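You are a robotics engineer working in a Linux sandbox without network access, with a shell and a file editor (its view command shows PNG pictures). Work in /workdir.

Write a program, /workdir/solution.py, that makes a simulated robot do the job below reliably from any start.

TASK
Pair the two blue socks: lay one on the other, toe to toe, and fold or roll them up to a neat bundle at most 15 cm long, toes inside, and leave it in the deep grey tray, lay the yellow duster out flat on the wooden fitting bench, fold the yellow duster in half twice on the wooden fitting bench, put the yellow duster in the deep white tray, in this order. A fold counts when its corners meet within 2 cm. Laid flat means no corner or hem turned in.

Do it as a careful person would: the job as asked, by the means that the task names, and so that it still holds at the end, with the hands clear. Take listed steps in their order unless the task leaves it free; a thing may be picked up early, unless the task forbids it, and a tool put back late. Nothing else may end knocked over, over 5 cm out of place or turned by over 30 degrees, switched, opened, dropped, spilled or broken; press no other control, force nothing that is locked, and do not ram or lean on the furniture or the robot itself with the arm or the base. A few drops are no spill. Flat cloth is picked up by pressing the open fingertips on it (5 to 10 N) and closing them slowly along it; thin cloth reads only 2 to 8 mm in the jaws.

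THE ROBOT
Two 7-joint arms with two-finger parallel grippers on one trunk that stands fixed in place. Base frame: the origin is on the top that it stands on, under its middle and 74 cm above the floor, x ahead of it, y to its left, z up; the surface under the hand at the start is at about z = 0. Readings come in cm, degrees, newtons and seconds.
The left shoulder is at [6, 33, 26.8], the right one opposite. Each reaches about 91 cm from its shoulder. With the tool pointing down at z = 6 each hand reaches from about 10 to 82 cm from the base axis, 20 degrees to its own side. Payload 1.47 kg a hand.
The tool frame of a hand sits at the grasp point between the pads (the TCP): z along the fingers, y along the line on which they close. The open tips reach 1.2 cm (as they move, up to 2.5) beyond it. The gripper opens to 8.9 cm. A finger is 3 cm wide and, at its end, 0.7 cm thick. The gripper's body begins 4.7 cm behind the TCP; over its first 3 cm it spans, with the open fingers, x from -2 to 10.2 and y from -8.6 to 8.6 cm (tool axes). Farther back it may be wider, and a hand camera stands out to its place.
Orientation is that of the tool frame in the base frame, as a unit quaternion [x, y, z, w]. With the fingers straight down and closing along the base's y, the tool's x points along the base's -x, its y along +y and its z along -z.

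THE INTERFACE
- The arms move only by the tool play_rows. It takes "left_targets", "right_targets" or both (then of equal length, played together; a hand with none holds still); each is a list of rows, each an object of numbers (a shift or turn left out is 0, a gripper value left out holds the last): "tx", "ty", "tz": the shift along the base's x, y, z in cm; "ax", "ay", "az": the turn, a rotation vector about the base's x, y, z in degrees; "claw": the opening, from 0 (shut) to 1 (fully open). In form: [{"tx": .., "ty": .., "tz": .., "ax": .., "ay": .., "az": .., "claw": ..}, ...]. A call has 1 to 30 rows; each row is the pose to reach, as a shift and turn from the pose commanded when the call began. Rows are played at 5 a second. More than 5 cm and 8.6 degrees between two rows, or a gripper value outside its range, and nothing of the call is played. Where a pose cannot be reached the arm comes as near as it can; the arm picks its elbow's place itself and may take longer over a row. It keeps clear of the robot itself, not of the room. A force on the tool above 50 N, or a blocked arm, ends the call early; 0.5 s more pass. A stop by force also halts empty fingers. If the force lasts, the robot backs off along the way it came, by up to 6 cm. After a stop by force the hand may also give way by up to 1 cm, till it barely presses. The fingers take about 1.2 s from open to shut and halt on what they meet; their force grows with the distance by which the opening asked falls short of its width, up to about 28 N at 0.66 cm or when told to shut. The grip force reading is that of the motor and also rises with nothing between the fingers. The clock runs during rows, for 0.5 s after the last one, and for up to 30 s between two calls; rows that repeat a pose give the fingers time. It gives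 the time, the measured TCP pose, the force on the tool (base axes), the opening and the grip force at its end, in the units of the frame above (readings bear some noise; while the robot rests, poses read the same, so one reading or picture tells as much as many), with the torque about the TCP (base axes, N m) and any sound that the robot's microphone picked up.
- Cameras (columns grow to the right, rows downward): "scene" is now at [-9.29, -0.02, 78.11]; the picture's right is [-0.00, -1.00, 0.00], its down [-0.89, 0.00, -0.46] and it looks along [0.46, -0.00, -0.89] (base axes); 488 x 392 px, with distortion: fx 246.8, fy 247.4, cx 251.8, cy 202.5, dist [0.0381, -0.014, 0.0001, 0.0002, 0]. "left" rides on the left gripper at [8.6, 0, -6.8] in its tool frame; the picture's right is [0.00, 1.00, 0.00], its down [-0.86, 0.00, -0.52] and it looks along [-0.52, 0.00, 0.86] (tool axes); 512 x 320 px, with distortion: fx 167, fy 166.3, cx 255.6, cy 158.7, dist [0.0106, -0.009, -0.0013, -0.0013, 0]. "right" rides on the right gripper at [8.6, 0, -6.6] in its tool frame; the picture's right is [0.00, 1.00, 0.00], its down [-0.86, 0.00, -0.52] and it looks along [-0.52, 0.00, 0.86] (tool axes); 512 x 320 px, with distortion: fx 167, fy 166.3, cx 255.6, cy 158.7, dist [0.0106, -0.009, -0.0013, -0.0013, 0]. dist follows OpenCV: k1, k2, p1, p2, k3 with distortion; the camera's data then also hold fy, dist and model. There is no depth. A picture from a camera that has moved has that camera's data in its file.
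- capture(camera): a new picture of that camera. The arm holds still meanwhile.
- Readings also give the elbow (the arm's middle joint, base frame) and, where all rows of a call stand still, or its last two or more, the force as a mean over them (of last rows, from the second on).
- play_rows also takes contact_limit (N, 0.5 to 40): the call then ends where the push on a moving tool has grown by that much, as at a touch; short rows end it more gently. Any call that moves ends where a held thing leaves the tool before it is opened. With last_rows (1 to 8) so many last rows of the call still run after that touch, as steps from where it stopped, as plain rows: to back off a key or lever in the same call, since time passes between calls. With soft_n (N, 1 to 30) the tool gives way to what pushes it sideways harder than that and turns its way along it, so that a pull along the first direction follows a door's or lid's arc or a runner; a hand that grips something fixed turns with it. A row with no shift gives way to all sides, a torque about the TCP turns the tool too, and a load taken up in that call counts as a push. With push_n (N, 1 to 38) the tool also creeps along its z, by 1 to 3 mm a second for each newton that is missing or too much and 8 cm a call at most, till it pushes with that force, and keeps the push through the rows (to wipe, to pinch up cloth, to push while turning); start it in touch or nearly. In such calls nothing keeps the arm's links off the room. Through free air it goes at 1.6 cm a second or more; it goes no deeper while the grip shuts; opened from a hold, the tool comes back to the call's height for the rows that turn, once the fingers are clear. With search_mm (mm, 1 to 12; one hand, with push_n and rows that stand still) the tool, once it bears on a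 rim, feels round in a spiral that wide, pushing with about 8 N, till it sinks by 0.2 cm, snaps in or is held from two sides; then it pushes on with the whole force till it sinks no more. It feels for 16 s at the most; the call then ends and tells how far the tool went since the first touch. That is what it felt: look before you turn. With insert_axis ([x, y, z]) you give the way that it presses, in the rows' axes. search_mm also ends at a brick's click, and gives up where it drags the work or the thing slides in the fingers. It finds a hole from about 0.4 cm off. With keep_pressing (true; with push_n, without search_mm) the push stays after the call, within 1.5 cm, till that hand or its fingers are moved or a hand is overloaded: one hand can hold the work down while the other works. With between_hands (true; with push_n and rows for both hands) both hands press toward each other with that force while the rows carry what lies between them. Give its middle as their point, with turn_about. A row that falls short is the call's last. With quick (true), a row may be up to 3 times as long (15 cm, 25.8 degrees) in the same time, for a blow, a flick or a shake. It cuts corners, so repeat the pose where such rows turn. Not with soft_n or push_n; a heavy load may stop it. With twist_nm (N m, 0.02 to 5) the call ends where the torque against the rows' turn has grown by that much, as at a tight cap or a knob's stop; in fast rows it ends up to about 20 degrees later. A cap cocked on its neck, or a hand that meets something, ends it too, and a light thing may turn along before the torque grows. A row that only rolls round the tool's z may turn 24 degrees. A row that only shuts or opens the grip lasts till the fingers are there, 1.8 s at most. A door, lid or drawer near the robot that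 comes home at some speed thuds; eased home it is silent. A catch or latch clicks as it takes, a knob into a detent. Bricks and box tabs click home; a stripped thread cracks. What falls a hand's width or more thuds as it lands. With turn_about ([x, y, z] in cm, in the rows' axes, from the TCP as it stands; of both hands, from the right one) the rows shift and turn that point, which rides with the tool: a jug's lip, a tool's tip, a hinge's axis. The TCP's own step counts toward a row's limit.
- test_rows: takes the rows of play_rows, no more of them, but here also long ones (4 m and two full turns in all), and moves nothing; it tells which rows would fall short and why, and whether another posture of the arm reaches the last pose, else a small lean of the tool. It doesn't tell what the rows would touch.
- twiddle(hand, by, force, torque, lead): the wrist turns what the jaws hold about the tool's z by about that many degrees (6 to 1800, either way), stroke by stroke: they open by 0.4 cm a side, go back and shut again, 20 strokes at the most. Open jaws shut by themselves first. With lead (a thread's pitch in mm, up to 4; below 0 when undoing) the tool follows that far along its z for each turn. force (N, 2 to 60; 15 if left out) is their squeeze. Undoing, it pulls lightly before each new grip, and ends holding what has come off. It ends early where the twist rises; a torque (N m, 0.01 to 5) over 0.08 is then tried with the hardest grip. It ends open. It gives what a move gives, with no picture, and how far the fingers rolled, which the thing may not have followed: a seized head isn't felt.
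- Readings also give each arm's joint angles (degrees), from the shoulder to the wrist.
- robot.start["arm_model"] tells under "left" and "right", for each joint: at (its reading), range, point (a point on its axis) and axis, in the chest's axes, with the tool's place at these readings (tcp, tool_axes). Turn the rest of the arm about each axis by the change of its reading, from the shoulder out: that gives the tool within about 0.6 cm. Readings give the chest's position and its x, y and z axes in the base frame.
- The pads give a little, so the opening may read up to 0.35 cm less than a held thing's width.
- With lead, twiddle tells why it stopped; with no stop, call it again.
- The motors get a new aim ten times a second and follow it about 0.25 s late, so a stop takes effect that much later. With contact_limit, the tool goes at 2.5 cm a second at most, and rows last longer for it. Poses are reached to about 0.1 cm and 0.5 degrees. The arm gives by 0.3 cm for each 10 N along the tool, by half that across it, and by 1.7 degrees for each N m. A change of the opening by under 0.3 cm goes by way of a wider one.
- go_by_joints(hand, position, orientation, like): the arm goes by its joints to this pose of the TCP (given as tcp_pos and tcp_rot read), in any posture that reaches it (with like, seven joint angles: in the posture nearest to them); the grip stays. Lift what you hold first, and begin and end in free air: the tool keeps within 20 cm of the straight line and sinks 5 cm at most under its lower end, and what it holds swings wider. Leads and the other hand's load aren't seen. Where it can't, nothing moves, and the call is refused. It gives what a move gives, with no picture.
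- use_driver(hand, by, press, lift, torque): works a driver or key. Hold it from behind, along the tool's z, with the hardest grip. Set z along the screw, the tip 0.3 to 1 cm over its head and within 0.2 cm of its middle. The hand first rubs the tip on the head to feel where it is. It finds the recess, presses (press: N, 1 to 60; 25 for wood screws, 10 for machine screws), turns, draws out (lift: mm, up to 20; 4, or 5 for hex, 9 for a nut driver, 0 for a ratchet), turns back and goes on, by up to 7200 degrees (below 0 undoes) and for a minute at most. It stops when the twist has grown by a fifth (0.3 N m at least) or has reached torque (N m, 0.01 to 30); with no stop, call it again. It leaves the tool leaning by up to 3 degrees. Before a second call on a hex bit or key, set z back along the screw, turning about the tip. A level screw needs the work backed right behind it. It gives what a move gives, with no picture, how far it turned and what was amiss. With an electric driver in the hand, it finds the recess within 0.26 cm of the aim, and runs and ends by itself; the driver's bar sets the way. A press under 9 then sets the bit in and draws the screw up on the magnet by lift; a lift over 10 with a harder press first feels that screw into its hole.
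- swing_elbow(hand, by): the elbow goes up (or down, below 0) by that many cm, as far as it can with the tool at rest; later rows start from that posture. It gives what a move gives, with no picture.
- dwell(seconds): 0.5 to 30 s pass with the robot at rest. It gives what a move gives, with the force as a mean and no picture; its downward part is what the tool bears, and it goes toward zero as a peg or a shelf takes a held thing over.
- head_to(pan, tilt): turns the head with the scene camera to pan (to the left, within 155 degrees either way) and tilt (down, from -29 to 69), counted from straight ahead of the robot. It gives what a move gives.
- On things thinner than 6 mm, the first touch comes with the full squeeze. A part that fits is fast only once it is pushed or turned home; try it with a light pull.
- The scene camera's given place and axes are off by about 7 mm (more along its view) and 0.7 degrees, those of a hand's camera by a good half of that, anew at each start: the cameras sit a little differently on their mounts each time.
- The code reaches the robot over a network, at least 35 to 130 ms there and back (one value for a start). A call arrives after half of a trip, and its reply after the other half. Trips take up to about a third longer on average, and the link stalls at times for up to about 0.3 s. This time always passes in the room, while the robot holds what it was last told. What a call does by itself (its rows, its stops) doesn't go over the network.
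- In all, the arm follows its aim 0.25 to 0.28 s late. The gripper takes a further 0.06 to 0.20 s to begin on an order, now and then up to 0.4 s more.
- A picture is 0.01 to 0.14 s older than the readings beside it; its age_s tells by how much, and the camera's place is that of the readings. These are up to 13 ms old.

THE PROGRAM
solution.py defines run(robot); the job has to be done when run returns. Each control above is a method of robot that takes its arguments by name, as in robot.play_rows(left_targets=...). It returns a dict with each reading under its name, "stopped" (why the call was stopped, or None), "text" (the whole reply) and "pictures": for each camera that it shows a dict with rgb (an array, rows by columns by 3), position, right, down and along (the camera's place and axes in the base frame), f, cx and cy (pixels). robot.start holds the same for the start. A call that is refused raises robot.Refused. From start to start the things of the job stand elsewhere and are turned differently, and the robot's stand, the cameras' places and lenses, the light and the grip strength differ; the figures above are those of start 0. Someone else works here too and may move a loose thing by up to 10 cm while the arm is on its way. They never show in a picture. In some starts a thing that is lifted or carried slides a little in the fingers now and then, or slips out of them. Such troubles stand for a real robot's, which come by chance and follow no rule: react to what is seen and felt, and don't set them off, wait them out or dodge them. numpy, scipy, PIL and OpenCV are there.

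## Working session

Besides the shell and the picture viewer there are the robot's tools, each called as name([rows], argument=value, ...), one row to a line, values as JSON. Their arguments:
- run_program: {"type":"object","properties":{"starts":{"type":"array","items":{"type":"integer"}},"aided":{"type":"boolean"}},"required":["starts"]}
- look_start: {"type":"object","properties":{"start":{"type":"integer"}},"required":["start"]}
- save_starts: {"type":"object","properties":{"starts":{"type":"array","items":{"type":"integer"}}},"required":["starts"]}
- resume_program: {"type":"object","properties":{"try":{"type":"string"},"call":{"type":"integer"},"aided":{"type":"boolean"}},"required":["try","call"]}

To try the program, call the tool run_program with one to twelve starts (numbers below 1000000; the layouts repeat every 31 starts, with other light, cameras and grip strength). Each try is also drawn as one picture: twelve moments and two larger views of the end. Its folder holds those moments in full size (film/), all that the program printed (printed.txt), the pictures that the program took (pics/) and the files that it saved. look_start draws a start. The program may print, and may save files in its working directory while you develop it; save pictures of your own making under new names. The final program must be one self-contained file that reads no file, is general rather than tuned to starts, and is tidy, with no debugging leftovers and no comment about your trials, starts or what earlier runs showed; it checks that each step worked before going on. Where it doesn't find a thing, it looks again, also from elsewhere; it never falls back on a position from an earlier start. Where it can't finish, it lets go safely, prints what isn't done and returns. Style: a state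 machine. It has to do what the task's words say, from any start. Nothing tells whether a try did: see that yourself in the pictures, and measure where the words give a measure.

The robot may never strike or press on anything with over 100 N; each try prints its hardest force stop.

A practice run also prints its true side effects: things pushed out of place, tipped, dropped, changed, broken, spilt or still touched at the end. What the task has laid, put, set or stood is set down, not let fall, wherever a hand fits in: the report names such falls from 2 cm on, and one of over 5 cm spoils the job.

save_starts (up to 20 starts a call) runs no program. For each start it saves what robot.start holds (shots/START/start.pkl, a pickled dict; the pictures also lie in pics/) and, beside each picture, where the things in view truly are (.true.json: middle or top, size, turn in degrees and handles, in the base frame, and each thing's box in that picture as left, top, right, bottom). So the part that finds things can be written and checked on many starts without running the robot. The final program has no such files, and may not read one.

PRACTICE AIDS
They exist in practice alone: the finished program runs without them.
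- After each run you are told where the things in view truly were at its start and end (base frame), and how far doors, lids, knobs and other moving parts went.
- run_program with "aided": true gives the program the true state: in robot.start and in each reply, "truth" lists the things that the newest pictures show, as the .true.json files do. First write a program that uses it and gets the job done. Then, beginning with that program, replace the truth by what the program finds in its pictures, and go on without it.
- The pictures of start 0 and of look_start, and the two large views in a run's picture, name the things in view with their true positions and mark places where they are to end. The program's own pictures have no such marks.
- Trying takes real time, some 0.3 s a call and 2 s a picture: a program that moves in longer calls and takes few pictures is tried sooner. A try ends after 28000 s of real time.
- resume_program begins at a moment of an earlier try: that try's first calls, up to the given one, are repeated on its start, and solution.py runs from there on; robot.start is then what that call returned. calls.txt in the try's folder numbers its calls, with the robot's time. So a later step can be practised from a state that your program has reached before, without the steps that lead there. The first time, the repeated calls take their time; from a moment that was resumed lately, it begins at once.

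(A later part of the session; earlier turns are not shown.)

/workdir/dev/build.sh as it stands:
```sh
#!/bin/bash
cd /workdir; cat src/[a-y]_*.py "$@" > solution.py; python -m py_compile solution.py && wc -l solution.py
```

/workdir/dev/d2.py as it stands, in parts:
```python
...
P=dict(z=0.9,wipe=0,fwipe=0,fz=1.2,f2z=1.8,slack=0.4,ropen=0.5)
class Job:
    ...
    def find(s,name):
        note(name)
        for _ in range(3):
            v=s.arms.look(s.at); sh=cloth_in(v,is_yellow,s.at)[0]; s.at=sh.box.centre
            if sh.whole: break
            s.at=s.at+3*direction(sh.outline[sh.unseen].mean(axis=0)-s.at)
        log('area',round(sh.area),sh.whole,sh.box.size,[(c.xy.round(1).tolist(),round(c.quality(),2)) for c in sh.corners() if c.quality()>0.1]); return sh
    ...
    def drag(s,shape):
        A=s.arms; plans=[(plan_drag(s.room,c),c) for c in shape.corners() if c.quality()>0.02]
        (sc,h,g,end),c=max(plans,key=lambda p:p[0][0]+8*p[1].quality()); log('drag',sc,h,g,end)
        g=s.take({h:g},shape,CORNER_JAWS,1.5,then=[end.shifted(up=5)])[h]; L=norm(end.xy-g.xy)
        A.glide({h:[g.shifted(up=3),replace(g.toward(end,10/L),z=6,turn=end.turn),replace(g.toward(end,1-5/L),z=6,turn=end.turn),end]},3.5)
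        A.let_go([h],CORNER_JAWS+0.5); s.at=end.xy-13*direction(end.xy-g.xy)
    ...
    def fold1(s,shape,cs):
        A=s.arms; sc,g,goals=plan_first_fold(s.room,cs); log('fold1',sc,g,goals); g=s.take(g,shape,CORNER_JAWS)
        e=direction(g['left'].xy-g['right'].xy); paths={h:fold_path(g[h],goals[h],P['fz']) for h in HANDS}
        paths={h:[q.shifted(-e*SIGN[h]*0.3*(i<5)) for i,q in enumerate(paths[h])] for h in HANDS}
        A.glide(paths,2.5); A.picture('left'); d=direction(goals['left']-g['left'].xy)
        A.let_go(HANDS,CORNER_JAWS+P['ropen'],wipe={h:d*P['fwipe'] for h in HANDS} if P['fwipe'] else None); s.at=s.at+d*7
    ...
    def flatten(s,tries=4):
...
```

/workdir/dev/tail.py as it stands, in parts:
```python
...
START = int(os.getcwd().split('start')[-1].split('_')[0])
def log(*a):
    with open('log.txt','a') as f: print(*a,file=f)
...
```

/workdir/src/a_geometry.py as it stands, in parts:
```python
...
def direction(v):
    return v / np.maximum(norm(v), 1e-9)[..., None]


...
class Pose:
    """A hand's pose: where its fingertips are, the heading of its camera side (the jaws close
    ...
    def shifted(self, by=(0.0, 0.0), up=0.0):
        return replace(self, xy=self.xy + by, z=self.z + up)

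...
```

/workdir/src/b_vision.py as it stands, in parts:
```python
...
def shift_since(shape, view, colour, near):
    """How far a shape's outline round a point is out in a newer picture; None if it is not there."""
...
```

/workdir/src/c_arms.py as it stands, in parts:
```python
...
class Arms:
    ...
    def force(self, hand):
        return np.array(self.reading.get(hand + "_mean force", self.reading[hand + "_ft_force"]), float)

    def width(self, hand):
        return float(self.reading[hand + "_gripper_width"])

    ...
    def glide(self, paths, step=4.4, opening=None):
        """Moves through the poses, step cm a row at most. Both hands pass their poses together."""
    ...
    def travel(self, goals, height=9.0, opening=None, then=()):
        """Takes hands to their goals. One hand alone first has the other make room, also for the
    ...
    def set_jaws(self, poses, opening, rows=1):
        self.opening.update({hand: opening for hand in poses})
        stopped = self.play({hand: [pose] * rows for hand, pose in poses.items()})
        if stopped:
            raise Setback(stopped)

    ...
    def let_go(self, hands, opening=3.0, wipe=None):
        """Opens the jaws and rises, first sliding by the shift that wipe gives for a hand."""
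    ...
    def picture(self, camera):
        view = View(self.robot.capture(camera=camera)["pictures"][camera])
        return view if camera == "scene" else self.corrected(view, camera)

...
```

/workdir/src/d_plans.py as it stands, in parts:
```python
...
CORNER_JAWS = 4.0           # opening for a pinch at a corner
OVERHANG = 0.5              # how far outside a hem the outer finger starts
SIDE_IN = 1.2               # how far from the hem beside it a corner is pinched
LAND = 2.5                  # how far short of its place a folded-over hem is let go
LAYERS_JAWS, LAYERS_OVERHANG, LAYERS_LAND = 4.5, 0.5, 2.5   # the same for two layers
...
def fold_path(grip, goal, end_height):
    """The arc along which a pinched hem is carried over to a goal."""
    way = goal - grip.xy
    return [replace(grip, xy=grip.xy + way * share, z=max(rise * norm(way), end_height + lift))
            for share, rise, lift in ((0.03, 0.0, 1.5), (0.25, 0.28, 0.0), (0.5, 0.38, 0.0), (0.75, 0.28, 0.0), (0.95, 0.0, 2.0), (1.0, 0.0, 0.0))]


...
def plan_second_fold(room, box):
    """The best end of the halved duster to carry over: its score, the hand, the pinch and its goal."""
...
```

View /workdir/view/a.png

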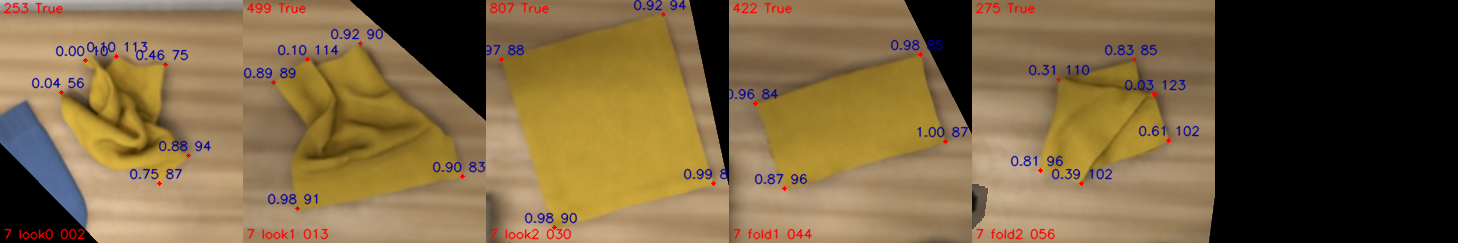

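```bash
cd /workdir; cat > dev/e11.py <<'EOF'
VAR=[(8,8,5,.4,.25),(14,14,5,.4,.25),(0,0,5,-1,.3),(0,0,6.5,-1,.5),(8,22,5,.4,.25),(22,22,4,.3,.25),(7,16,6.5,.4,.25),(0,0,5,.4,.8),(10,25,3.7,.3,.25)]
def scoop(J,shape,h,edge,inward,turn,v):
    A=J.arms; th0,th1,w,oh,press=v; g=Pose(edge+inward*(w/2-oh),0,turn)
    A.travel({h:g.shifted(up=7)},opening=w); d=shift_since(shape,A.picture(h),is_yellow,g.xy); log('shift',d)
    if d is not None: g=g.shifted(d)
    def at(o):
        th=th0+(th1-th0)*min((w-o)/(w-1),1); sn=np.sin(np.radians(th))
        return replace(g,z=max((o/2+.7)*sn,.7-o/2*sn)-press,lean=inward*th)
    A.glide({h:[at(w).shifted(up=1.2)]},3); A.glide({h:[at(w)]},0.4); F=[A.force(h)[2]]
    for o in(w*.75,w*.5,w*.25): A.set_jaws({h:at(o)},o); F.append(A.force(h)[2])
    A.set_jaws({h:at(0)},0,4); w0=A.width(h)
    try: A.glide({h:[g.shifted(up=3)]},1.5)
    except Setback as e: log(e)
    log('RES',json.dumps(dict(s=START,v=v,w0=w0,w1=A.width(h),F=F))); A.picture(h); return g
def main(r):
    k={7:0,0:1,2:2,4:3,10:4,14:5,8:6,13:7,25:8,9:9,16:10,27:11}[START%31]; G=globals()
    G['CORNER_JAWS'],G['OVERHANG']=[(4.0,0.5),(4.0,0.5),(3.5,0.5)][k%3]
    G['LAND']=[3.8,4.2,3.4][k%3]; P['fz']=[1.6,2.0][k%2]; P['ropen']=[0.5,-1.0][k//6]
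    log(k,P,CORNER_JAWS,OVERHANG,LAND); J=Job(r); A=J.arms; sh,cs=J.flatten(4)
    if not cs: return
    J.fold1(sh,cs); res=[]
    for n in range(4):
        sh=J.find(f'half{n}'); sc,h,g,goal=plan_second_fold(J.room,sh.box); inward=direction(goal-g.xy); edge=g.xy-inward*(LAYERS_JAWS/2-LAYERS_OVERHANG)
        v=VAR[(k*3+n+k//3)%9] if n<3 else max(res)[1]
        g=scoop(J,sh,h,edge,inward,g.turn,v); res.append((min(A.width(h),0.75)-0.01*v[2],v))
        if n<3:
            A.glide({h:[g.shifted(inward*0.5,up=1.6)]},1.5); A.let_go([h],v[2])
    goal=goal-inward*(v[2]-LAYERS_LAND-0.3); A.glide({h:fold_path(g,goal,2.6)[1:]},2.5); A.picture(h); A.let_go([h],4.0); J.at=J.at+inward*7; J.find('fold2')
EOF
dev/build.sh dev/tail.py dev/d2.py dev/e11.py
```

```text
1020 solution.py
```

run_program(starts=[38,0,2,4,10,14,8,13,25,9,16,27], aided=true)

```text
start 38: the program ran to its end; ended at 123 s after 64 calls; force stops 0; side effects: none; picture: runs/018_start38/film.png
truly, at the start (base frame, cm): blue sock middle [40.0, 58.7, 0.3], its own corners (two of the hem, then the upper outer ends) [[21.9, 63.0, 0.6], [39.3, 50.2, 0.2], [59.4, 60.1, 0.3], [55.6, 66.7, 0.6]], the middle of its top edge [37.2, 59.8, 0.2], 100% lying open; blue sock middle [40.0, 47.0, 0.3], its own corners (two of the hem, then the upper outer ends) [[21.9, 51.3, 0.6], [39.3, 38.5, 0.2], [59.4, 48.4, 0.3], [55.6, 55.0, 0.6]], the middle of its top edge [37.2, 48.1, 0.2], 100% lying open; yellow duster middle [56.2, 32.5, 1.9], its own corners [[65.4, 38.7, 1.5], [64.6, 28.0, 0.3], [45.4, 26.5, 0.5], [60.3, 42.5, 1.5]], 30% lying open; wooden fitting bench top [34.5, -0.5, 0.0], turned -90.0 degrees; deep white tray top [16.4, 13.0, 0.4], turned 88.0 degrees; deep grey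 tray middle [11.6, 51.8, 2.3], turned -89.0 degrees
truly, at the end (base frame, cm): blue sock middle [40.0, 58.7, 0.3], its own corners (two of the hem, then the upper outer ends) [[21.9, 63.0, 0.6], [39.3, 50.2, 0.2], [59.4, 60.1, 0.3], [55.6, 66.7, 0.6]], the middle of its top edge [37.2, 59.8, 0.2], 100% lying open; blue sock middle [40.0, 47.0, 0.3], its own corners (two of the hem, then the upper outer ends) [[21.9, 51.3, 0.6], [39.3, 38.5, 0.2], [59.4, 48.4, 0.3], [55.6, 55.0, 0.6]], the middle of its top edge [37.2, 48.1, 0.2], 100% lying open; yellow duster middle [38.7, -21.4, 0.3], its own corners [[49.4, -4.1, 0.3], [56.1, -31.0, 0.5], [27.9, -38.2, 0.4], [21.2, -12.1, 1.2]], 100% lying open; wooden fitting bench top [34.5, -0.5, 0.0], turned -90.0 degrees; deep white tray top [16.4, 13.0, 0.4], turned 88.0 degrees; deep white tray middle [16.4, 13.0, 2.3], turned 88.0 degrees

start 0: the program ran to its end; ended at 163 s after 108 calls; force stops 0; side effects: none; picture: runs/018_start0/film.png
truly, at the start (base frame, cm): blue sock middle [40.0, 58.6, 0.3], its own corners (two of the hem, then the upper outer ends) [[21.9, 63.0, 0.6], [39.4, 50.2, 0.2], [59.4, 60.1, 0.3], [55.7, 66.7, 0.6]], the middle of its top edge [37.2, 59.8, 0.2], 100% lying open; blue sock middle [40.0, 46.9, 0.3], its own corners (two of the hem, then the upper outer ends) [[21.9, 51.3, 0.6], [39.4, 38.5, 0.2], [59.4, 48.4, 0.3], [55.7, 55.0, 0.6]], the middle of its top edge [37.2, 48.1, 0.2], 100% lying open; yellow duster middle [56.2, 32.4, 1.9], its own corners [[65.4, 38.7, 1.5], [64.7, 28.0, 0.3], [45.4, 26.5, 0.5], [60.3, 42.5, 1.5]], 30% lying open; wooden fitting bench top [34.5, -0.5, 0.0], turned -90.0 degrees; deep white tray top [25.5, 9.8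, 0.4], turned -34.0 degrees; deep white tray middle [25.5, 9.8, 2.3], turned -34.0 degrees; deep grey tray middle [7.2, 54.9, 2.3], turned -92.0 degrees
truly, at the end (base frame, cm): blue sock middle [40.0, 58.6, 0.3], its own corners (two of the hem, then the upper outer ends) [[21.9, 63.0, 0.6], [39.4, 50.2, 0.2], [59.4, 60.1, 0.3], [55.7, 66.7, 0.6]], the middle of its top edge [37.2, 59.8, 0.2], 100% lying open; blue sock middle [40.0, 46.9, 0.3], its own corners (two of the hem, then the upper outer ends) [[21.9, 51.3, 0.6], [39.4, 38.5, 0.2], [59.4, 48.4, 0.3], [55.7, 55.0, 0.6]], the middle of its top edge [37.2, 48.1, 0.2], 100% lying open; yellow duster middle [42.4, -19.5, 1.3], its own corners [[46.4, -10.1, 0.3], [47.2, -13.2, 2.4], [45.3, -10.3, 1.6], [46.4, -10.4, 0.9]], 28% lying open; wooden fitting bench top [34.5, -0.5, 0.0], turned -90.0 degrees; deep white tray top [25.5, 9.8, 0.4], turned -34.0 degrees; deep white tray middle [25.5, 9.8, 2.3], turned -34.0 degrees

start 2: the program ran to its end; ended at 198 s after 118 calls; force stops 0; side effects: none; picture: runs/018_start2/film.png
truly, at the start (base frame, cm): deep grey tray top [1.9, 79.2, 0.4], turned -87.0 degrees; blue sock middle [34.9, 83.7, 0.3], its own corners (two of the hem, then the upper outer ends) [[16.9, 88.0, 0.6], [34.3, 75.2, 0.2], [54.4, 85.1, 0.3], [50.6, 91.7, 0.6]], the middle of its top edge [32.2, 84.8, 0.2], 100% lying open; blue sock middle [35.0, 72.0, 0.3], its own corners (two of the hem, then the upper outer ends) [[16.9, 76.3, 0.6], [34.3, 63.5, 0.2], [54.4, 73.4, 0.3], [50.6, 80.0, 0.6]], the middle of its top edge [32.2, 73.1, 0.2], 100% lying open; yellow duster middle [51.2, 57.5, 1.9], its own corners [[60.4, 63.7, 1.5], [59.6, 53.0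, 0.3], [40.4, 51.5, 0.5], [55.3, 67.5, 1.5]], 30% lying open; wooden fitting bench top [29.5, 24.5, 0.0], turned -90.0 degrees; deep white tray middle [6.8, 52.7, 2.3], turned 172.0 degrees
truly, at the end (base frame, cm): blue sock middle [34.9, 83.7, 0.3], its own corners (two of the hem, then the upper outer ends) [[16.9, 88.0, 0.6], [34.3, 75.2, 0.2], [54.4, 85.1, 0.3], [50.6, 91.7, 0.6]], the middle of its top edge [32.2, 84.8, 0.2], 100% lying open; blue sock middle [35.0, 72.0, 0.3], its own corners (two of the hem, then the upper outer ends) [[16.9, 76.3, 0.6], [34.3, 63.5, 0.2], [54.4, 73.4, 0.3], [50.6, 80.0, 0.6]], the middle of its top edge [32.2, 73.1, 0.2], 100% lying open; yellow duster middle [25.3, 27.5, 1.2], its own corners [[15.3, 23.6, 0.3], [17.8, 26.1, 0.8], [17.0, 26.7, 0.3], [15.6, 24.7, 1.4]], 29% lying open; wooden fitting bench top [29.5, 24.5, 0.0], turned -90.0 degrees; deep white tray top [6.8, 52.7, 0.4], turned 172.0 degrees; deep grey tray middle [1.9, 79.2, 2.3], turned -87.0 degrees; deep white tray middle [6.8, 52.7, 2.3], turned 172.0 degrees

start 4: the program ran to its end; ended at 178 s after 106 calls; force stops 0; side effects: none; picture: runs/018_start4/film.png
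truly, at the start (base frame, cm): blue sock middle [40.0, 58.6, 0.3], its own corners (two of the hem, then the upper outer ends) [[21.9, 63.0, 0.6], [39.4, 50.2, 0.2], [59.4, 60.1, 0.3], [55.7, 66.7, 0.6]], the middle of its top edge [37.2, 59.8, 0.2], 100% lying open; blue sock middle [40.0, 46.9, 0.3], its own corners (two of the hem, then the upper outer ends) [[21.9, 51.3, 0.6], [39.4, 38.5, 0.2], [59.4, 48.4, 0.3], [55.7, 55.0, 0.6]], the middle of its top edge [37.2, 48.1, 0.2], 100% lying open; yellow duster middle [56.2, 32.4, 1.9], its own corners [[65.4, 38.7, 1.5], [64.7, 28.0, 0.3], [45.4, 26.5, 0.5], [60.3, 42.5, 1.5]], 30% lying open; wooden fitting bench top [34.5, -0.5, 0.0], turned -90.0 degrees; deep white tray top [21.3, 16.4, 0.4], turned 8.0 degrees; deep white tray middle [21.3, 16.4, 2.3], turned 8.0 degrees; deep grey tray middle [7.8, 52.7, 2.3], turned -171.0 degrees
truly, at the end (base frame, cm): blue sock middle [40.0, 58.6, 0.3], its own corners (two of the hem, then the upper outer ends) [[21.9, 63.0, 0.6], [39.4, 50.2, 0.2], [59.4, 60.1, 0.3], [55.7, 66.7, 0.6]], the middle of its top edge [37.2, 59.8, 0.2], 100% lying open; blue sock middle [40.0, 46.9, 0.3], its own corners (two of the hem, then the upper outer ends) [[21.9, 51.3, 0.6], [39.4, 38.5, 0.2], [59.4, 48.4, 0.3], [55.7, 55.0, 0.6]], the middle of its top edge [37.2, 48.1, 0.2], 100% lying open; yellow duster middle [48.6, -17.9, 1.3], its own corners [[55.6, -20.7, 2.2], [55.8, -24.5, 0.3], [56.7, -23.6, 0.9], [56.6, -24.2, 1.6]], 28% lying open; wooden fitting bench top [34.5, -0.5, 0.0], turned -90.0 degrees; deep white tray top [21.3, 16.4, 0.4], turned 8.0 degrees; deep white tray middle [21.3, 16.4, 2.3], turned 8.0 degrees

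start 10: the program ran to its end; ended at 27 s after 12 calls; force stops 0; side effects: duster is still touched; picture: runs/018_start10/film.png
truly, at the start (base frame, cm): deep grey tray top [46.0, 62.3, 0.4], turned 143.0 degrees; blue sock middle [69.7, 41.5, 0.3], its own corners (two of the hem, then the upper outer ends) [[60.0, 57.3, 0.6], [63.3, 35.9, 0.2], [84.6, 28.7, 0.3], [86.5, 36.0, 0.6]], the middle of its top edge [68.6, 44.2, 0.2], 100% lying open; blue sock middle [61.5, 33.2, 0.3], its own corners (two of the hem, then the upper outer ends) [[51.8, 49.0, 0.6], [55.1, 27.7, 0.2], [76.3, 20.5, 0.3], [78.2, 27.8, 0.6]], the middle of its top edge [60.3, 35.9, 0.2], 100% lying open; yellow duster middle [62.7, 11.5, 1.9], its own corners [[73.6, 9.4, 1.5], [65.5, 2.4, 0.3], [50.8, 14.9, 0.5], [72.7, 15.6, 1.5]], 30% lying open; wooden fitting bench top [24.0, 3.5, 0.0], turned -135.0 degrees; deep white tray top [27.6, 41.4, 0.4], turned -131.0 degrees; deep grey tray middle [46.0, 62.3, 2.3], turned 143.0 degrees; deep white tray middle [27.6, 41.4, 2.3], turned -131.0 degrees
truly, at the end (base frame, cm): deep grey tray top [46.0, 62.3, 0.4], turned 143.0 degrees; blue sock middle [69.7, 41.5, 0.3], its own corners (two of the hem, then the upper outer ends) [[60.0, 57.3, 0.6], [63.3, 35.9, 0.2], [84.6, 28.7, 0.3], [86.5, 36.0, 0.6]], the middle of its top edge [68.6, 44.2, 0.2], 100% lying open; blue sock middle [61.5, 33.2, 0.3], its own corners (two of the hem, then the upper outer ends) [[51.8, 49.1, 0.6], [55.1, 27.7, 0.2], [76.3, 20.5, 0.3], [78.2, 27.8, 0.6]], the middle of its top edge [60.3, 35.9, 0.2], 100% lying open; yellow duster middle [60.4, 10.4, 1.7], its own corners [[73.3, 7.9, 2.5], [66.2, 2.0, 0.3], [47.0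, 8.2, 0.4], [64.1, 23.1, 0.3]], 38% lying open; wooden fitting bench top [24.0, 3.5, 0.0], turned -135.0 degrees; deep white tray middle [27.6, 41.4, 2.3], turned -131.0 degrees
EXC Setback('the left hand fell short')

start 14: the program ran to its end; ended at 128 s after 79 calls; force stops 0; side effects: none; picture: runs/018_start14/film.png
truly, at the start (base frame, cm): blue sock middle [40.0, 78.6, 0.3], its own corners (two of the hem, then the upper outer ends) [[21.9, 83.0, 0.6], [39.4, 70.2, 0.2], [59.4, 80.1, 0.3], [55.7, 86.7, 0.6]], the middle of its top edge [37.2, 79.8, 0.2], 100% lying open; blue sock middle [40.0, 66.9, 0.3], its own corners (two of the hem, then the upper outer ends) [[21.9, 71.3, 0.6], [39.4, 58.5, 0.2], [59.4, 68.4, 0.3], [55.7, 75.0, 0.6]], the middle of its top edge [37.2, 68.1, 0.2], 100% lying open; yellow duster middle [56.2, 52.4, 1.9], its own corners [[65.4, 58.7, 1.5], [64.7, 48.0, 0.3], [45.4, 46.5, 0.5], [60.3, 62.5, 1.5]], 30% lying open; wooden fitting bench top [34.5, 19.5, 0.0], turned -90.0 degrees; deep white tray top [26.2, 43.5, 0.4], turned -78.0 degrees; deep white tray middle [26.2, 43.5, 2.3], turned -78.0 degrees
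truly, at the end (base frame, cm): deep grey tray top [8.4, 72.0, 0.4], turned -92.0 degrees; blue sock middle [40.0, 78.6, 0.3], its own corners (two of the hem, then the upper outer ends) [[21.9, 83.0, 0.6], [39.4, 70.2, 0.2], [59.4, 80.1, 0.3], [55.7, 86.7, 0.6]], the middle of its top edge [37.2, 79.8, 0.2], 100% lying open; blue sock middle [40.0, 66.9, 0.3], its own corners (two of the hem, then the upper outer ends) [[21.9, 71.3, 0.6], [39.4, 58.5, 0.2], [59.4, 68.4, 0.3], [55.7, 75.0, 0.6]], the middle of its top edge [37.2, 68.1, 0.2], 100% lying open; yellow duster middle [23.6, -5.9, 0.7], its own corners [[12.1, 4.6, 1.7], [21.4, -21.1, 1.8], [22.2, -21.0, 0.3], [12.8, 4.9, 0.6]], 52% lying open
EXC Setback('the left hand fell short')

start 8: the program ran to its end; ended at 132 s after 80 calls; force stops 0; side effects: duster is still touched; picture: runs/018_start8/film.png
truly, at the start (base frame, cm): blue sock middle [40.0, 58.7, 0.3], its own corners (two of the hem, then the upper outer ends) [[21.9, 63.0, 0.6], [39.3, 50.2, 0.2], [59.4, 60.1, 0.3], [55.6, 66.7, 0.6]], the middle of its top edge [37.2, 59.8, 0.2], 100% lying open; blue sock middle [40.0, 47.0, 0.3], its own corners (two of the hem, then the upper outer ends) [[21.9, 51.3, 0.6], [39.3, 38.5, 0.2], [59.4, 48.4, 0.3], [55.6, 55.0, 0.6]], the middle of its top edge [37.2, 48.1, 0.2], 100% lying open; yellow duster middle [56.2, 32.5, 1.9], its own corners [[65.4, 38.7, 1.5], [64.6, 28.0, 0.3], [45.4, 26.5, 0.5], [60.3, 42.5, 1.5]], 30% lying open; wooden fitting bench top [34.5, -0.5, 0.0], turned -90.0 degrees; deep white tray top [23.6, 15.4, 0.4], turned -98.0 degrees; deep white tray middle [23.6, 15.4, 2.3], turned -98.0 degrees; deep grey tray middle [9.8, 53.5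, 2.3], turned -98.0 degrees
truly, at the end (base frame, cm): blue sock middle [40.0, 58.7, 0.3], its own corners (two of the hem, then the upper outer ends) [[21.9, 63.0, 0.6], [39.3, 50.2, 0.2], [59.4, 60.1, 0.3], [55.6, 66.7, 0.6]], the middle of its top edge [37.2, 59.8, 0.2], 100% lying open; blue sock middle [40.0, 47.0, 0.3], its own corners (two of the hem, then the upper outer ends) [[21.9, 51.3, 0.6], [39.3, 38.5, 0.2], [59.4, 48.4, 0.3], [55.6, 55.0, 0.6]], the middle of its top edge [37.2, 48.1, 0.2], 100% lying open; yellow duster middle [32.1, -19.1, 0.7], its own corners [[21.8, -8.0, 0.9], [28.7, -33.0, 0.9], [29.3, -34.1, 0.4], [22.3, -7.9, 0.3]], 49% lying open; wooden fitting bench top [34.5, -0.5, 0.0], turned -90.0 degrees; deep white tray top [23.6, 15.4, 0.4], turned -98.0 degrees
EXC Setback('a move was refused: row 1 steps farther than a row can; nothing moved')

start 13: the program ran to its end; ended at 191 s after 124 calls; force stops 0; side effects: none; picture: runs/018_start13/film.png
truly, at the start (base frame, cm): deep grey tray top [5.0, 79.0, 0.4], turned -86.0 degrees; blue sock middle [35.0, 83.6, 0.3], its own corners (two of the hem, then the upper outer ends) [[16.9, 88.0, 0.6], [34.4, 75.2, 0.2], [54.4, 85.1, 0.3], [50.7, 91.7, 0.6]], the middle of its top edge [32.2, 84.8, 0.2], 100% lying open; blue sock middle [35.0, 71.9, 0.3], its own corners (two of the hem, then the upper outer ends) [[16.9, 76.3, 0.6], [34.4, 63.5, 0.2], [54.4, 73.4, 0.3], [50.7, 80.0, 0.6]], the middle of its top edge [32.2, 73.1, 0.2], 100% lying open; yellow duster middle [51.2, 57.4, 1.9], its own corners [[60.4, 63.7, 1.5], [59.7, 53.0, 0.3], [40.4, 51.5, 0.5], [55.3, 67.5, 1.5]], 30% lying open; wooden fitting bench top [29.5, 24.5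, 0.0], turned -90.0 degrees; deep white tray middle [6.0, 50.8, 2.3], turned -98.0 degrees
truly, at the end (base frame, cm): deep grey tray top [5.0, 79.0, 0.4], turned -86.0 degrees; blue sock middle [35.0, 83.6, 0.3], its own corners (two of the hem, then the upper outer ends) [[16.9, 88.0, 0.6], [34.4, 75.2, 0.2], [54.4, 85.1, 0.3], [50.7, 91.7, 0.6]], the middle of its top edge [32.2, 84.8, 0.2], 100% lying open; blue sock middle [35.0, 71.9, 0.3], its own corners (two of the hem, then the upper outer ends) [[16.9, 76.3, 0.6], [34.4, 63.5, 0.2], [54.4, 73.4, 0.3], [50.7, 80.0, 0.6]], the middle of its top edge [32.2, 73.1, 0.2], 100% lying open; yellow duster middle [37.2, 27.7, 1.3], its own corners [[31.5, 34.4, 0.8], [32.2, 37.0, 0.3], [30.6, 33.9, 2.5], [32.3, 35.6, 0.3]], 29% lying open; wooden fitting bench top [29.5, 24.5, 0.0], turned -90.0 degrees; deep white tray top [6.0, 50.8, 0.4], turned -98.0 degrees; deep white tray middle [6.0, 50.8, 2.3], turned -98.0 degrees

start 25: the program ran to its end; ended at 27 s after 12 calls; force stops 0; side effects: duster is still touched; picture: runs/018_start25/film.png
truly, at the start (base frame, cm): deep grey tray top [45.3, 58.1, 0.4], turned -133.0 degrees; blue sock middle [69.7, 41.5, 0.3], its own corners (two of the hem, then the upper outer ends) [[60.0, 57.3, 0.6], [63.3, 35.9, 0.2], [84.6, 28.7, 0.3], [86.5, 36.0, 0.6]], the middle of its top edge [68.6, 44.2, 0.2], 100% lying open; blue sock middle [61.5, 33.2, 0.3], its own corners (two of the hem, then the upper outer ends) [[51.8, 49.0, 0.6], [55.1, 27.7, 0.2], [76.3, 20.5, 0.3], [78.2, 27.8, 0.6]], the middle of its top edge [60.3, 35.9, 0.2], 100% lying open; yellow duster middle [62.7, 11.5, 1.9], its own corners [[73.6, 9.4, 1.5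], [65.5, 2.4, 0.3], [50.8, 14.9, 0.5], [72.7, 15.6, 1.5]], 30% lying open; wooden fitting bench top [24.0, 3.5, 0.0], turned -135.0 degrees; deep white tray top [28.8, 41.0, 0.4], turned -128.0 degrees; deep grey tray middle [45.3, 58.1, 2.3], turned -133.0 degrees; deep white tray middle [28.8, 41.0, 2.3], turned -128.0 degrees
truly, at the end (base frame, cm): deep grey tray top [45.3, 58.1, 0.4], turned -133.0 degrees; blue sock middle [69.7, 41.5, 0.3], its own corners (two of the hem, then the upper outer ends) [[60.0, 57.3, 0.6], [63.3, 35.9, 0.2], [84.6, 28.7, 0.3], [86.5, 36.0, 0.6]], the middle of its top edge [68.6, 44.2, 0.2], 100% lying open; blue sock middle [61.5, 33.2, 0.3], its own corners (two of the hem, then the upper outer ends) [[51.8, 49.0, 0.6], [55.1, 27.7, 0.2], [76.3, 20.5, 0.3], [78.2, 27.8, 0.6]], the middle of its top edge [60.3, 35.9, 0.2], 100% lying open; yellow duster middle [60.7, 10.5, 1.7], its own corners [[73.3, 8.9, 2.4], [65.8, 2.2, 0.3], [47.7, 9.8, 0.4], [65.2, 22.6, 0.3]], 37% lying open; wooden fitting bench top [24.0, 3.5, 0.0], turned -135.0 degrees; deep white tray middle [28.8, 41.0, 2.3], turned -128.0 degrees
EXC Setback('the left hand fell short')

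start 9: the program ran to its end; ended at 124 s after 64 calls; force stops 0; side effects: none; picture: runs/018_start9/film.png
truly, at the start (base frame, cm): blue sock middle [40.0, 58.7, 0.3], its own corners (two of the hem, then the upper outer ends) [[21.9, 63.0, 0.6], [39.3, 50.2, 0.2], [59.4, 60.1, 0.3], [55.6, 66.7, 0.6]], the middle of its top edge [37.2, 59.8, 0.2], 100% lying open; blue sock middle [40.0, 47.0, 0.3], its own corners (two of the hem, then the upper outer ends) [[21.9, 51.3, 0.6], [39.3, 38.5, 0.2], [59.4, 48.4, 0.3], [55.6, 55.0, 0.6]], the middle of its top edge [37.2, 48.1, 0.2], 100% lying open; yellow duster middle [56.2, 32.5, 1.9], its own corners [[65.4, 38.7, 1.5], [64.6, 28.0, 0.3], [45.4, 26.5, 0.5], [60.3, 42.5, 1.5]], 30% lying open; wooden fitting bench top [34.5, -0.5, 0.0], turned -90.0 degrees; deep white tray top [24.0, 18.1, 0.4], turned -77.0 degrees; deep white tray middle [24.0, 18.1, 2.3], turned -77.0 degrees; deep grey tray middle [8.5, 52.5, 2.3], turned -78.0 degrees
truly, at the end (base frame, cm): blue sock middle [40.0, 58.7, 0.3], its own corners (two of the hem, then the upper outer ends) [[21.9, 63.0, 0.6], [39.3, 50.2, 0.2], [59.4, 60.1, 0.3], [55.6, 66.7, 0.6]], the middle of its top edge [37.2, 59.8, 0.2], 100% lying open; blue sock middle [40.0, 47.0, 0.3], its own corners (two of the hem, then the upper outer ends) [[21.9, 51.3, 0.6], [39.3, 38.5, 0.2], [59.4, 48.4, 0.3], [55.6, 55.0, 0.6]], the middle of its top edge [37.2, 48.1, 0.2], 100% lying open; yellow duster middle [38.8, -21.5, 0.3], its own corners [[49.3, -4.1, 0.3], [56.4, -30.9, 0.3], [28.1, -38.4, 0.4], [21.1, -12.4, 1.3]], 100% lying open; wooden fitting bench top [34.5, -0.5, 0.0], turned -90.0 degrees; deep white tray top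 [24.0, 18.1, 0.4], turned -77.0 degrees; deep white tray middle [24.0, 18.1, 2.3], turned -77.0 degrees

start 16: the program ran to its end; ended at 201 s after 122 calls; force stops 0; side effects: none; picture: runs/018_start16/film.png
truly, at the start (base frame, cm): deep grey tray top [6.1, 78.9, 0.4], turned -87.0 degrees; blue sock middle [34.9, 83.7, 0.3], its own corners (two of the hem, then the upper outer ends) [[16.9, 88.0, 0.6], [34.3, 75.2, 0.2], [54.4, 85.1, 0.3], [50.6, 91.7, 0.6]], the middle of its top edge [32.2, 84.8, 0.2], 100% lying open; blue sock middle [35.0, 72.0, 0.3], its own corners (two of the hem, then the upper outer ends) [[16.9, 76.3, 0.6], [34.3, 63.5, 0.2], [54.4, 73.4, 0.3], [50.6, 80.0, 0.6]], the middle of its top edge [32.2, 73.1, 0.2], 100% lying open; yellow duster middle [51.2, 57.5, 1.9], its own corners [[60.4, 63.7, 1.5], [59.6, 53.0, 0.3], [40.4, 51.5, 0.5], [55.3, 67.5, 1.5]], 30% lying open; wooden fitting bench top [29.5, 24.5, 0.0], turned -90.0 degrees; deep white tray top [4.6, 53.2, 0.4], turned 82.0 degrees
truly, at the end (base frame, cm): deep grey tray top [6.1, 78.9, 0.4], turned -87.0 degrees; blue sock middle [34.9, 83.7, 0.3], its own corners (two of the hem, then the upper outer ends) [[16.9, 88.0, 0.6], [34.3, 75.2, 0.2], [54.4, 85.1, 0.3], [50.6, 91.7, 0.6]], the middle of its top edge [32.2, 84.8, 0.2], 100% lying open; blue sock middle [35.0, 72.0, 0.3], its own corners (two of the hem, then the upper outer ends) [[16.9, 76.3, 0.6], [34.3, 63.5, 0.2], [54.4, 73.4, 0.3], [50.6, 80.0, 0.6]], the middle of its top edge [32.2, 73.1, 0.2], 100% lying open; yellow duster middle [37.3, 26.7, 1.3], its own corners [[30.7, 33.0, 0.9], [32.0, 36.1, 0.3], [32.4, 32.5, 3.5], [31.2, 33.5, 0.5]], 29% lying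 open; wooden fitting bench top [29.5, 24.5, 0.0], turned -90.0 degrees; deep white tray top [4.6, 53.2, 0.4], turned 82.0 degrees

start 27: the program ran to its end; ended at 27 s after 14 calls; force stops 0; side effects: none; picture: runs/018_start27/film.png
truly, at the start (base frame, cm): deep grey tray top [47.9, 62.0, 0.4], turned -128.0 degrees; blue sock middle [73.3, 45.0, 0.3], its own corners (two of the hem, then the upper outer ends) [[63.6, 60.9, 0.6], [66.9, 39.5, 0.2], [88.1, 32.3, 0.3], [90.0, 39.6, 0.6]], the middle of its top edge [72.1, 47.8, 0.2], 100% lying open; blue sock middle [65.0, 36.7, 0.3], its own corners (two of the hem, then the upper outer ends) [[55.3, 52.6, 0.6], [58.6, 31.2, 0.2], [79.8, 24.0, 0.3], [81.8, 31.3, 0.6]], the middle of its top edge [63.8, 39.5, 0.2], 100% lying open; yellow duster middle [66.2, 15.0, 1.9], its own corners [[77.2, 12.9, 1.5], [69.1, 5.9, 0.3], [54.4, 18.4, 0.5], [76.2, 19.2, 1.5]], 30% lying open; wooden fitting bench top [27.6, 7.1, 0.0], turned -135.0 degrees; deep white tray top [30.2, 46.1, 0.4], turned 131.0 degrees; deep white tray middle [30.2, 46.1, 2.3], turned 131.0 degrees; deep grey tray middle [47.9, 62.0, 2.3], turned -128.0 degrees
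truly, at the end (base frame, cm): deep grey tray top [47.9, 62.0, 0.4], turned -128.0 degrees; blue sock middle [73.3, 45.0, 0.3], its own corners (two of the hem, then the upper outer ends) [[63.6, 60.9, 0.6], [66.9, 39.5, 0.2], [88.1, 32.3, 0.3], [90.0, 39.6, 0.6]], the middle of its top edge [72.1, 47.8, 0.2], 100% lying open; blue sock middle [65.0, 36.7, 0.3], its own corners (two of the hem, then the upper outer ends) [[55.3, 52.6, 0.6], [58.6, 31.2, 0.2], [79.8, 24.0, 0.3], [81.8, 31.3, 0.6]], the middle of its top edge [63.8, 39.5, 0.2], 100% lying open; yellow duster middle [66.2, 15.0, 1.9], its own corners [[77.2, 12.9, 1.5], [69.1, 5.9, 0.3], [54.4, 18.4, 0.5], [76.2, 19.2, 1.5]], 30% lying open; wooden fitting bench top [27.6, 7.1, 0.0], turned -135.0 degrees; deep white tray top [30.2, 46.1, 0.4], turned 131.0 degrees; deep white tray middle [30.2, 46.1, 2.3], turned 131.0 degrees; deep grey tray middle [47.9, 62.0, 2.3], turned -128.0 degrees
```

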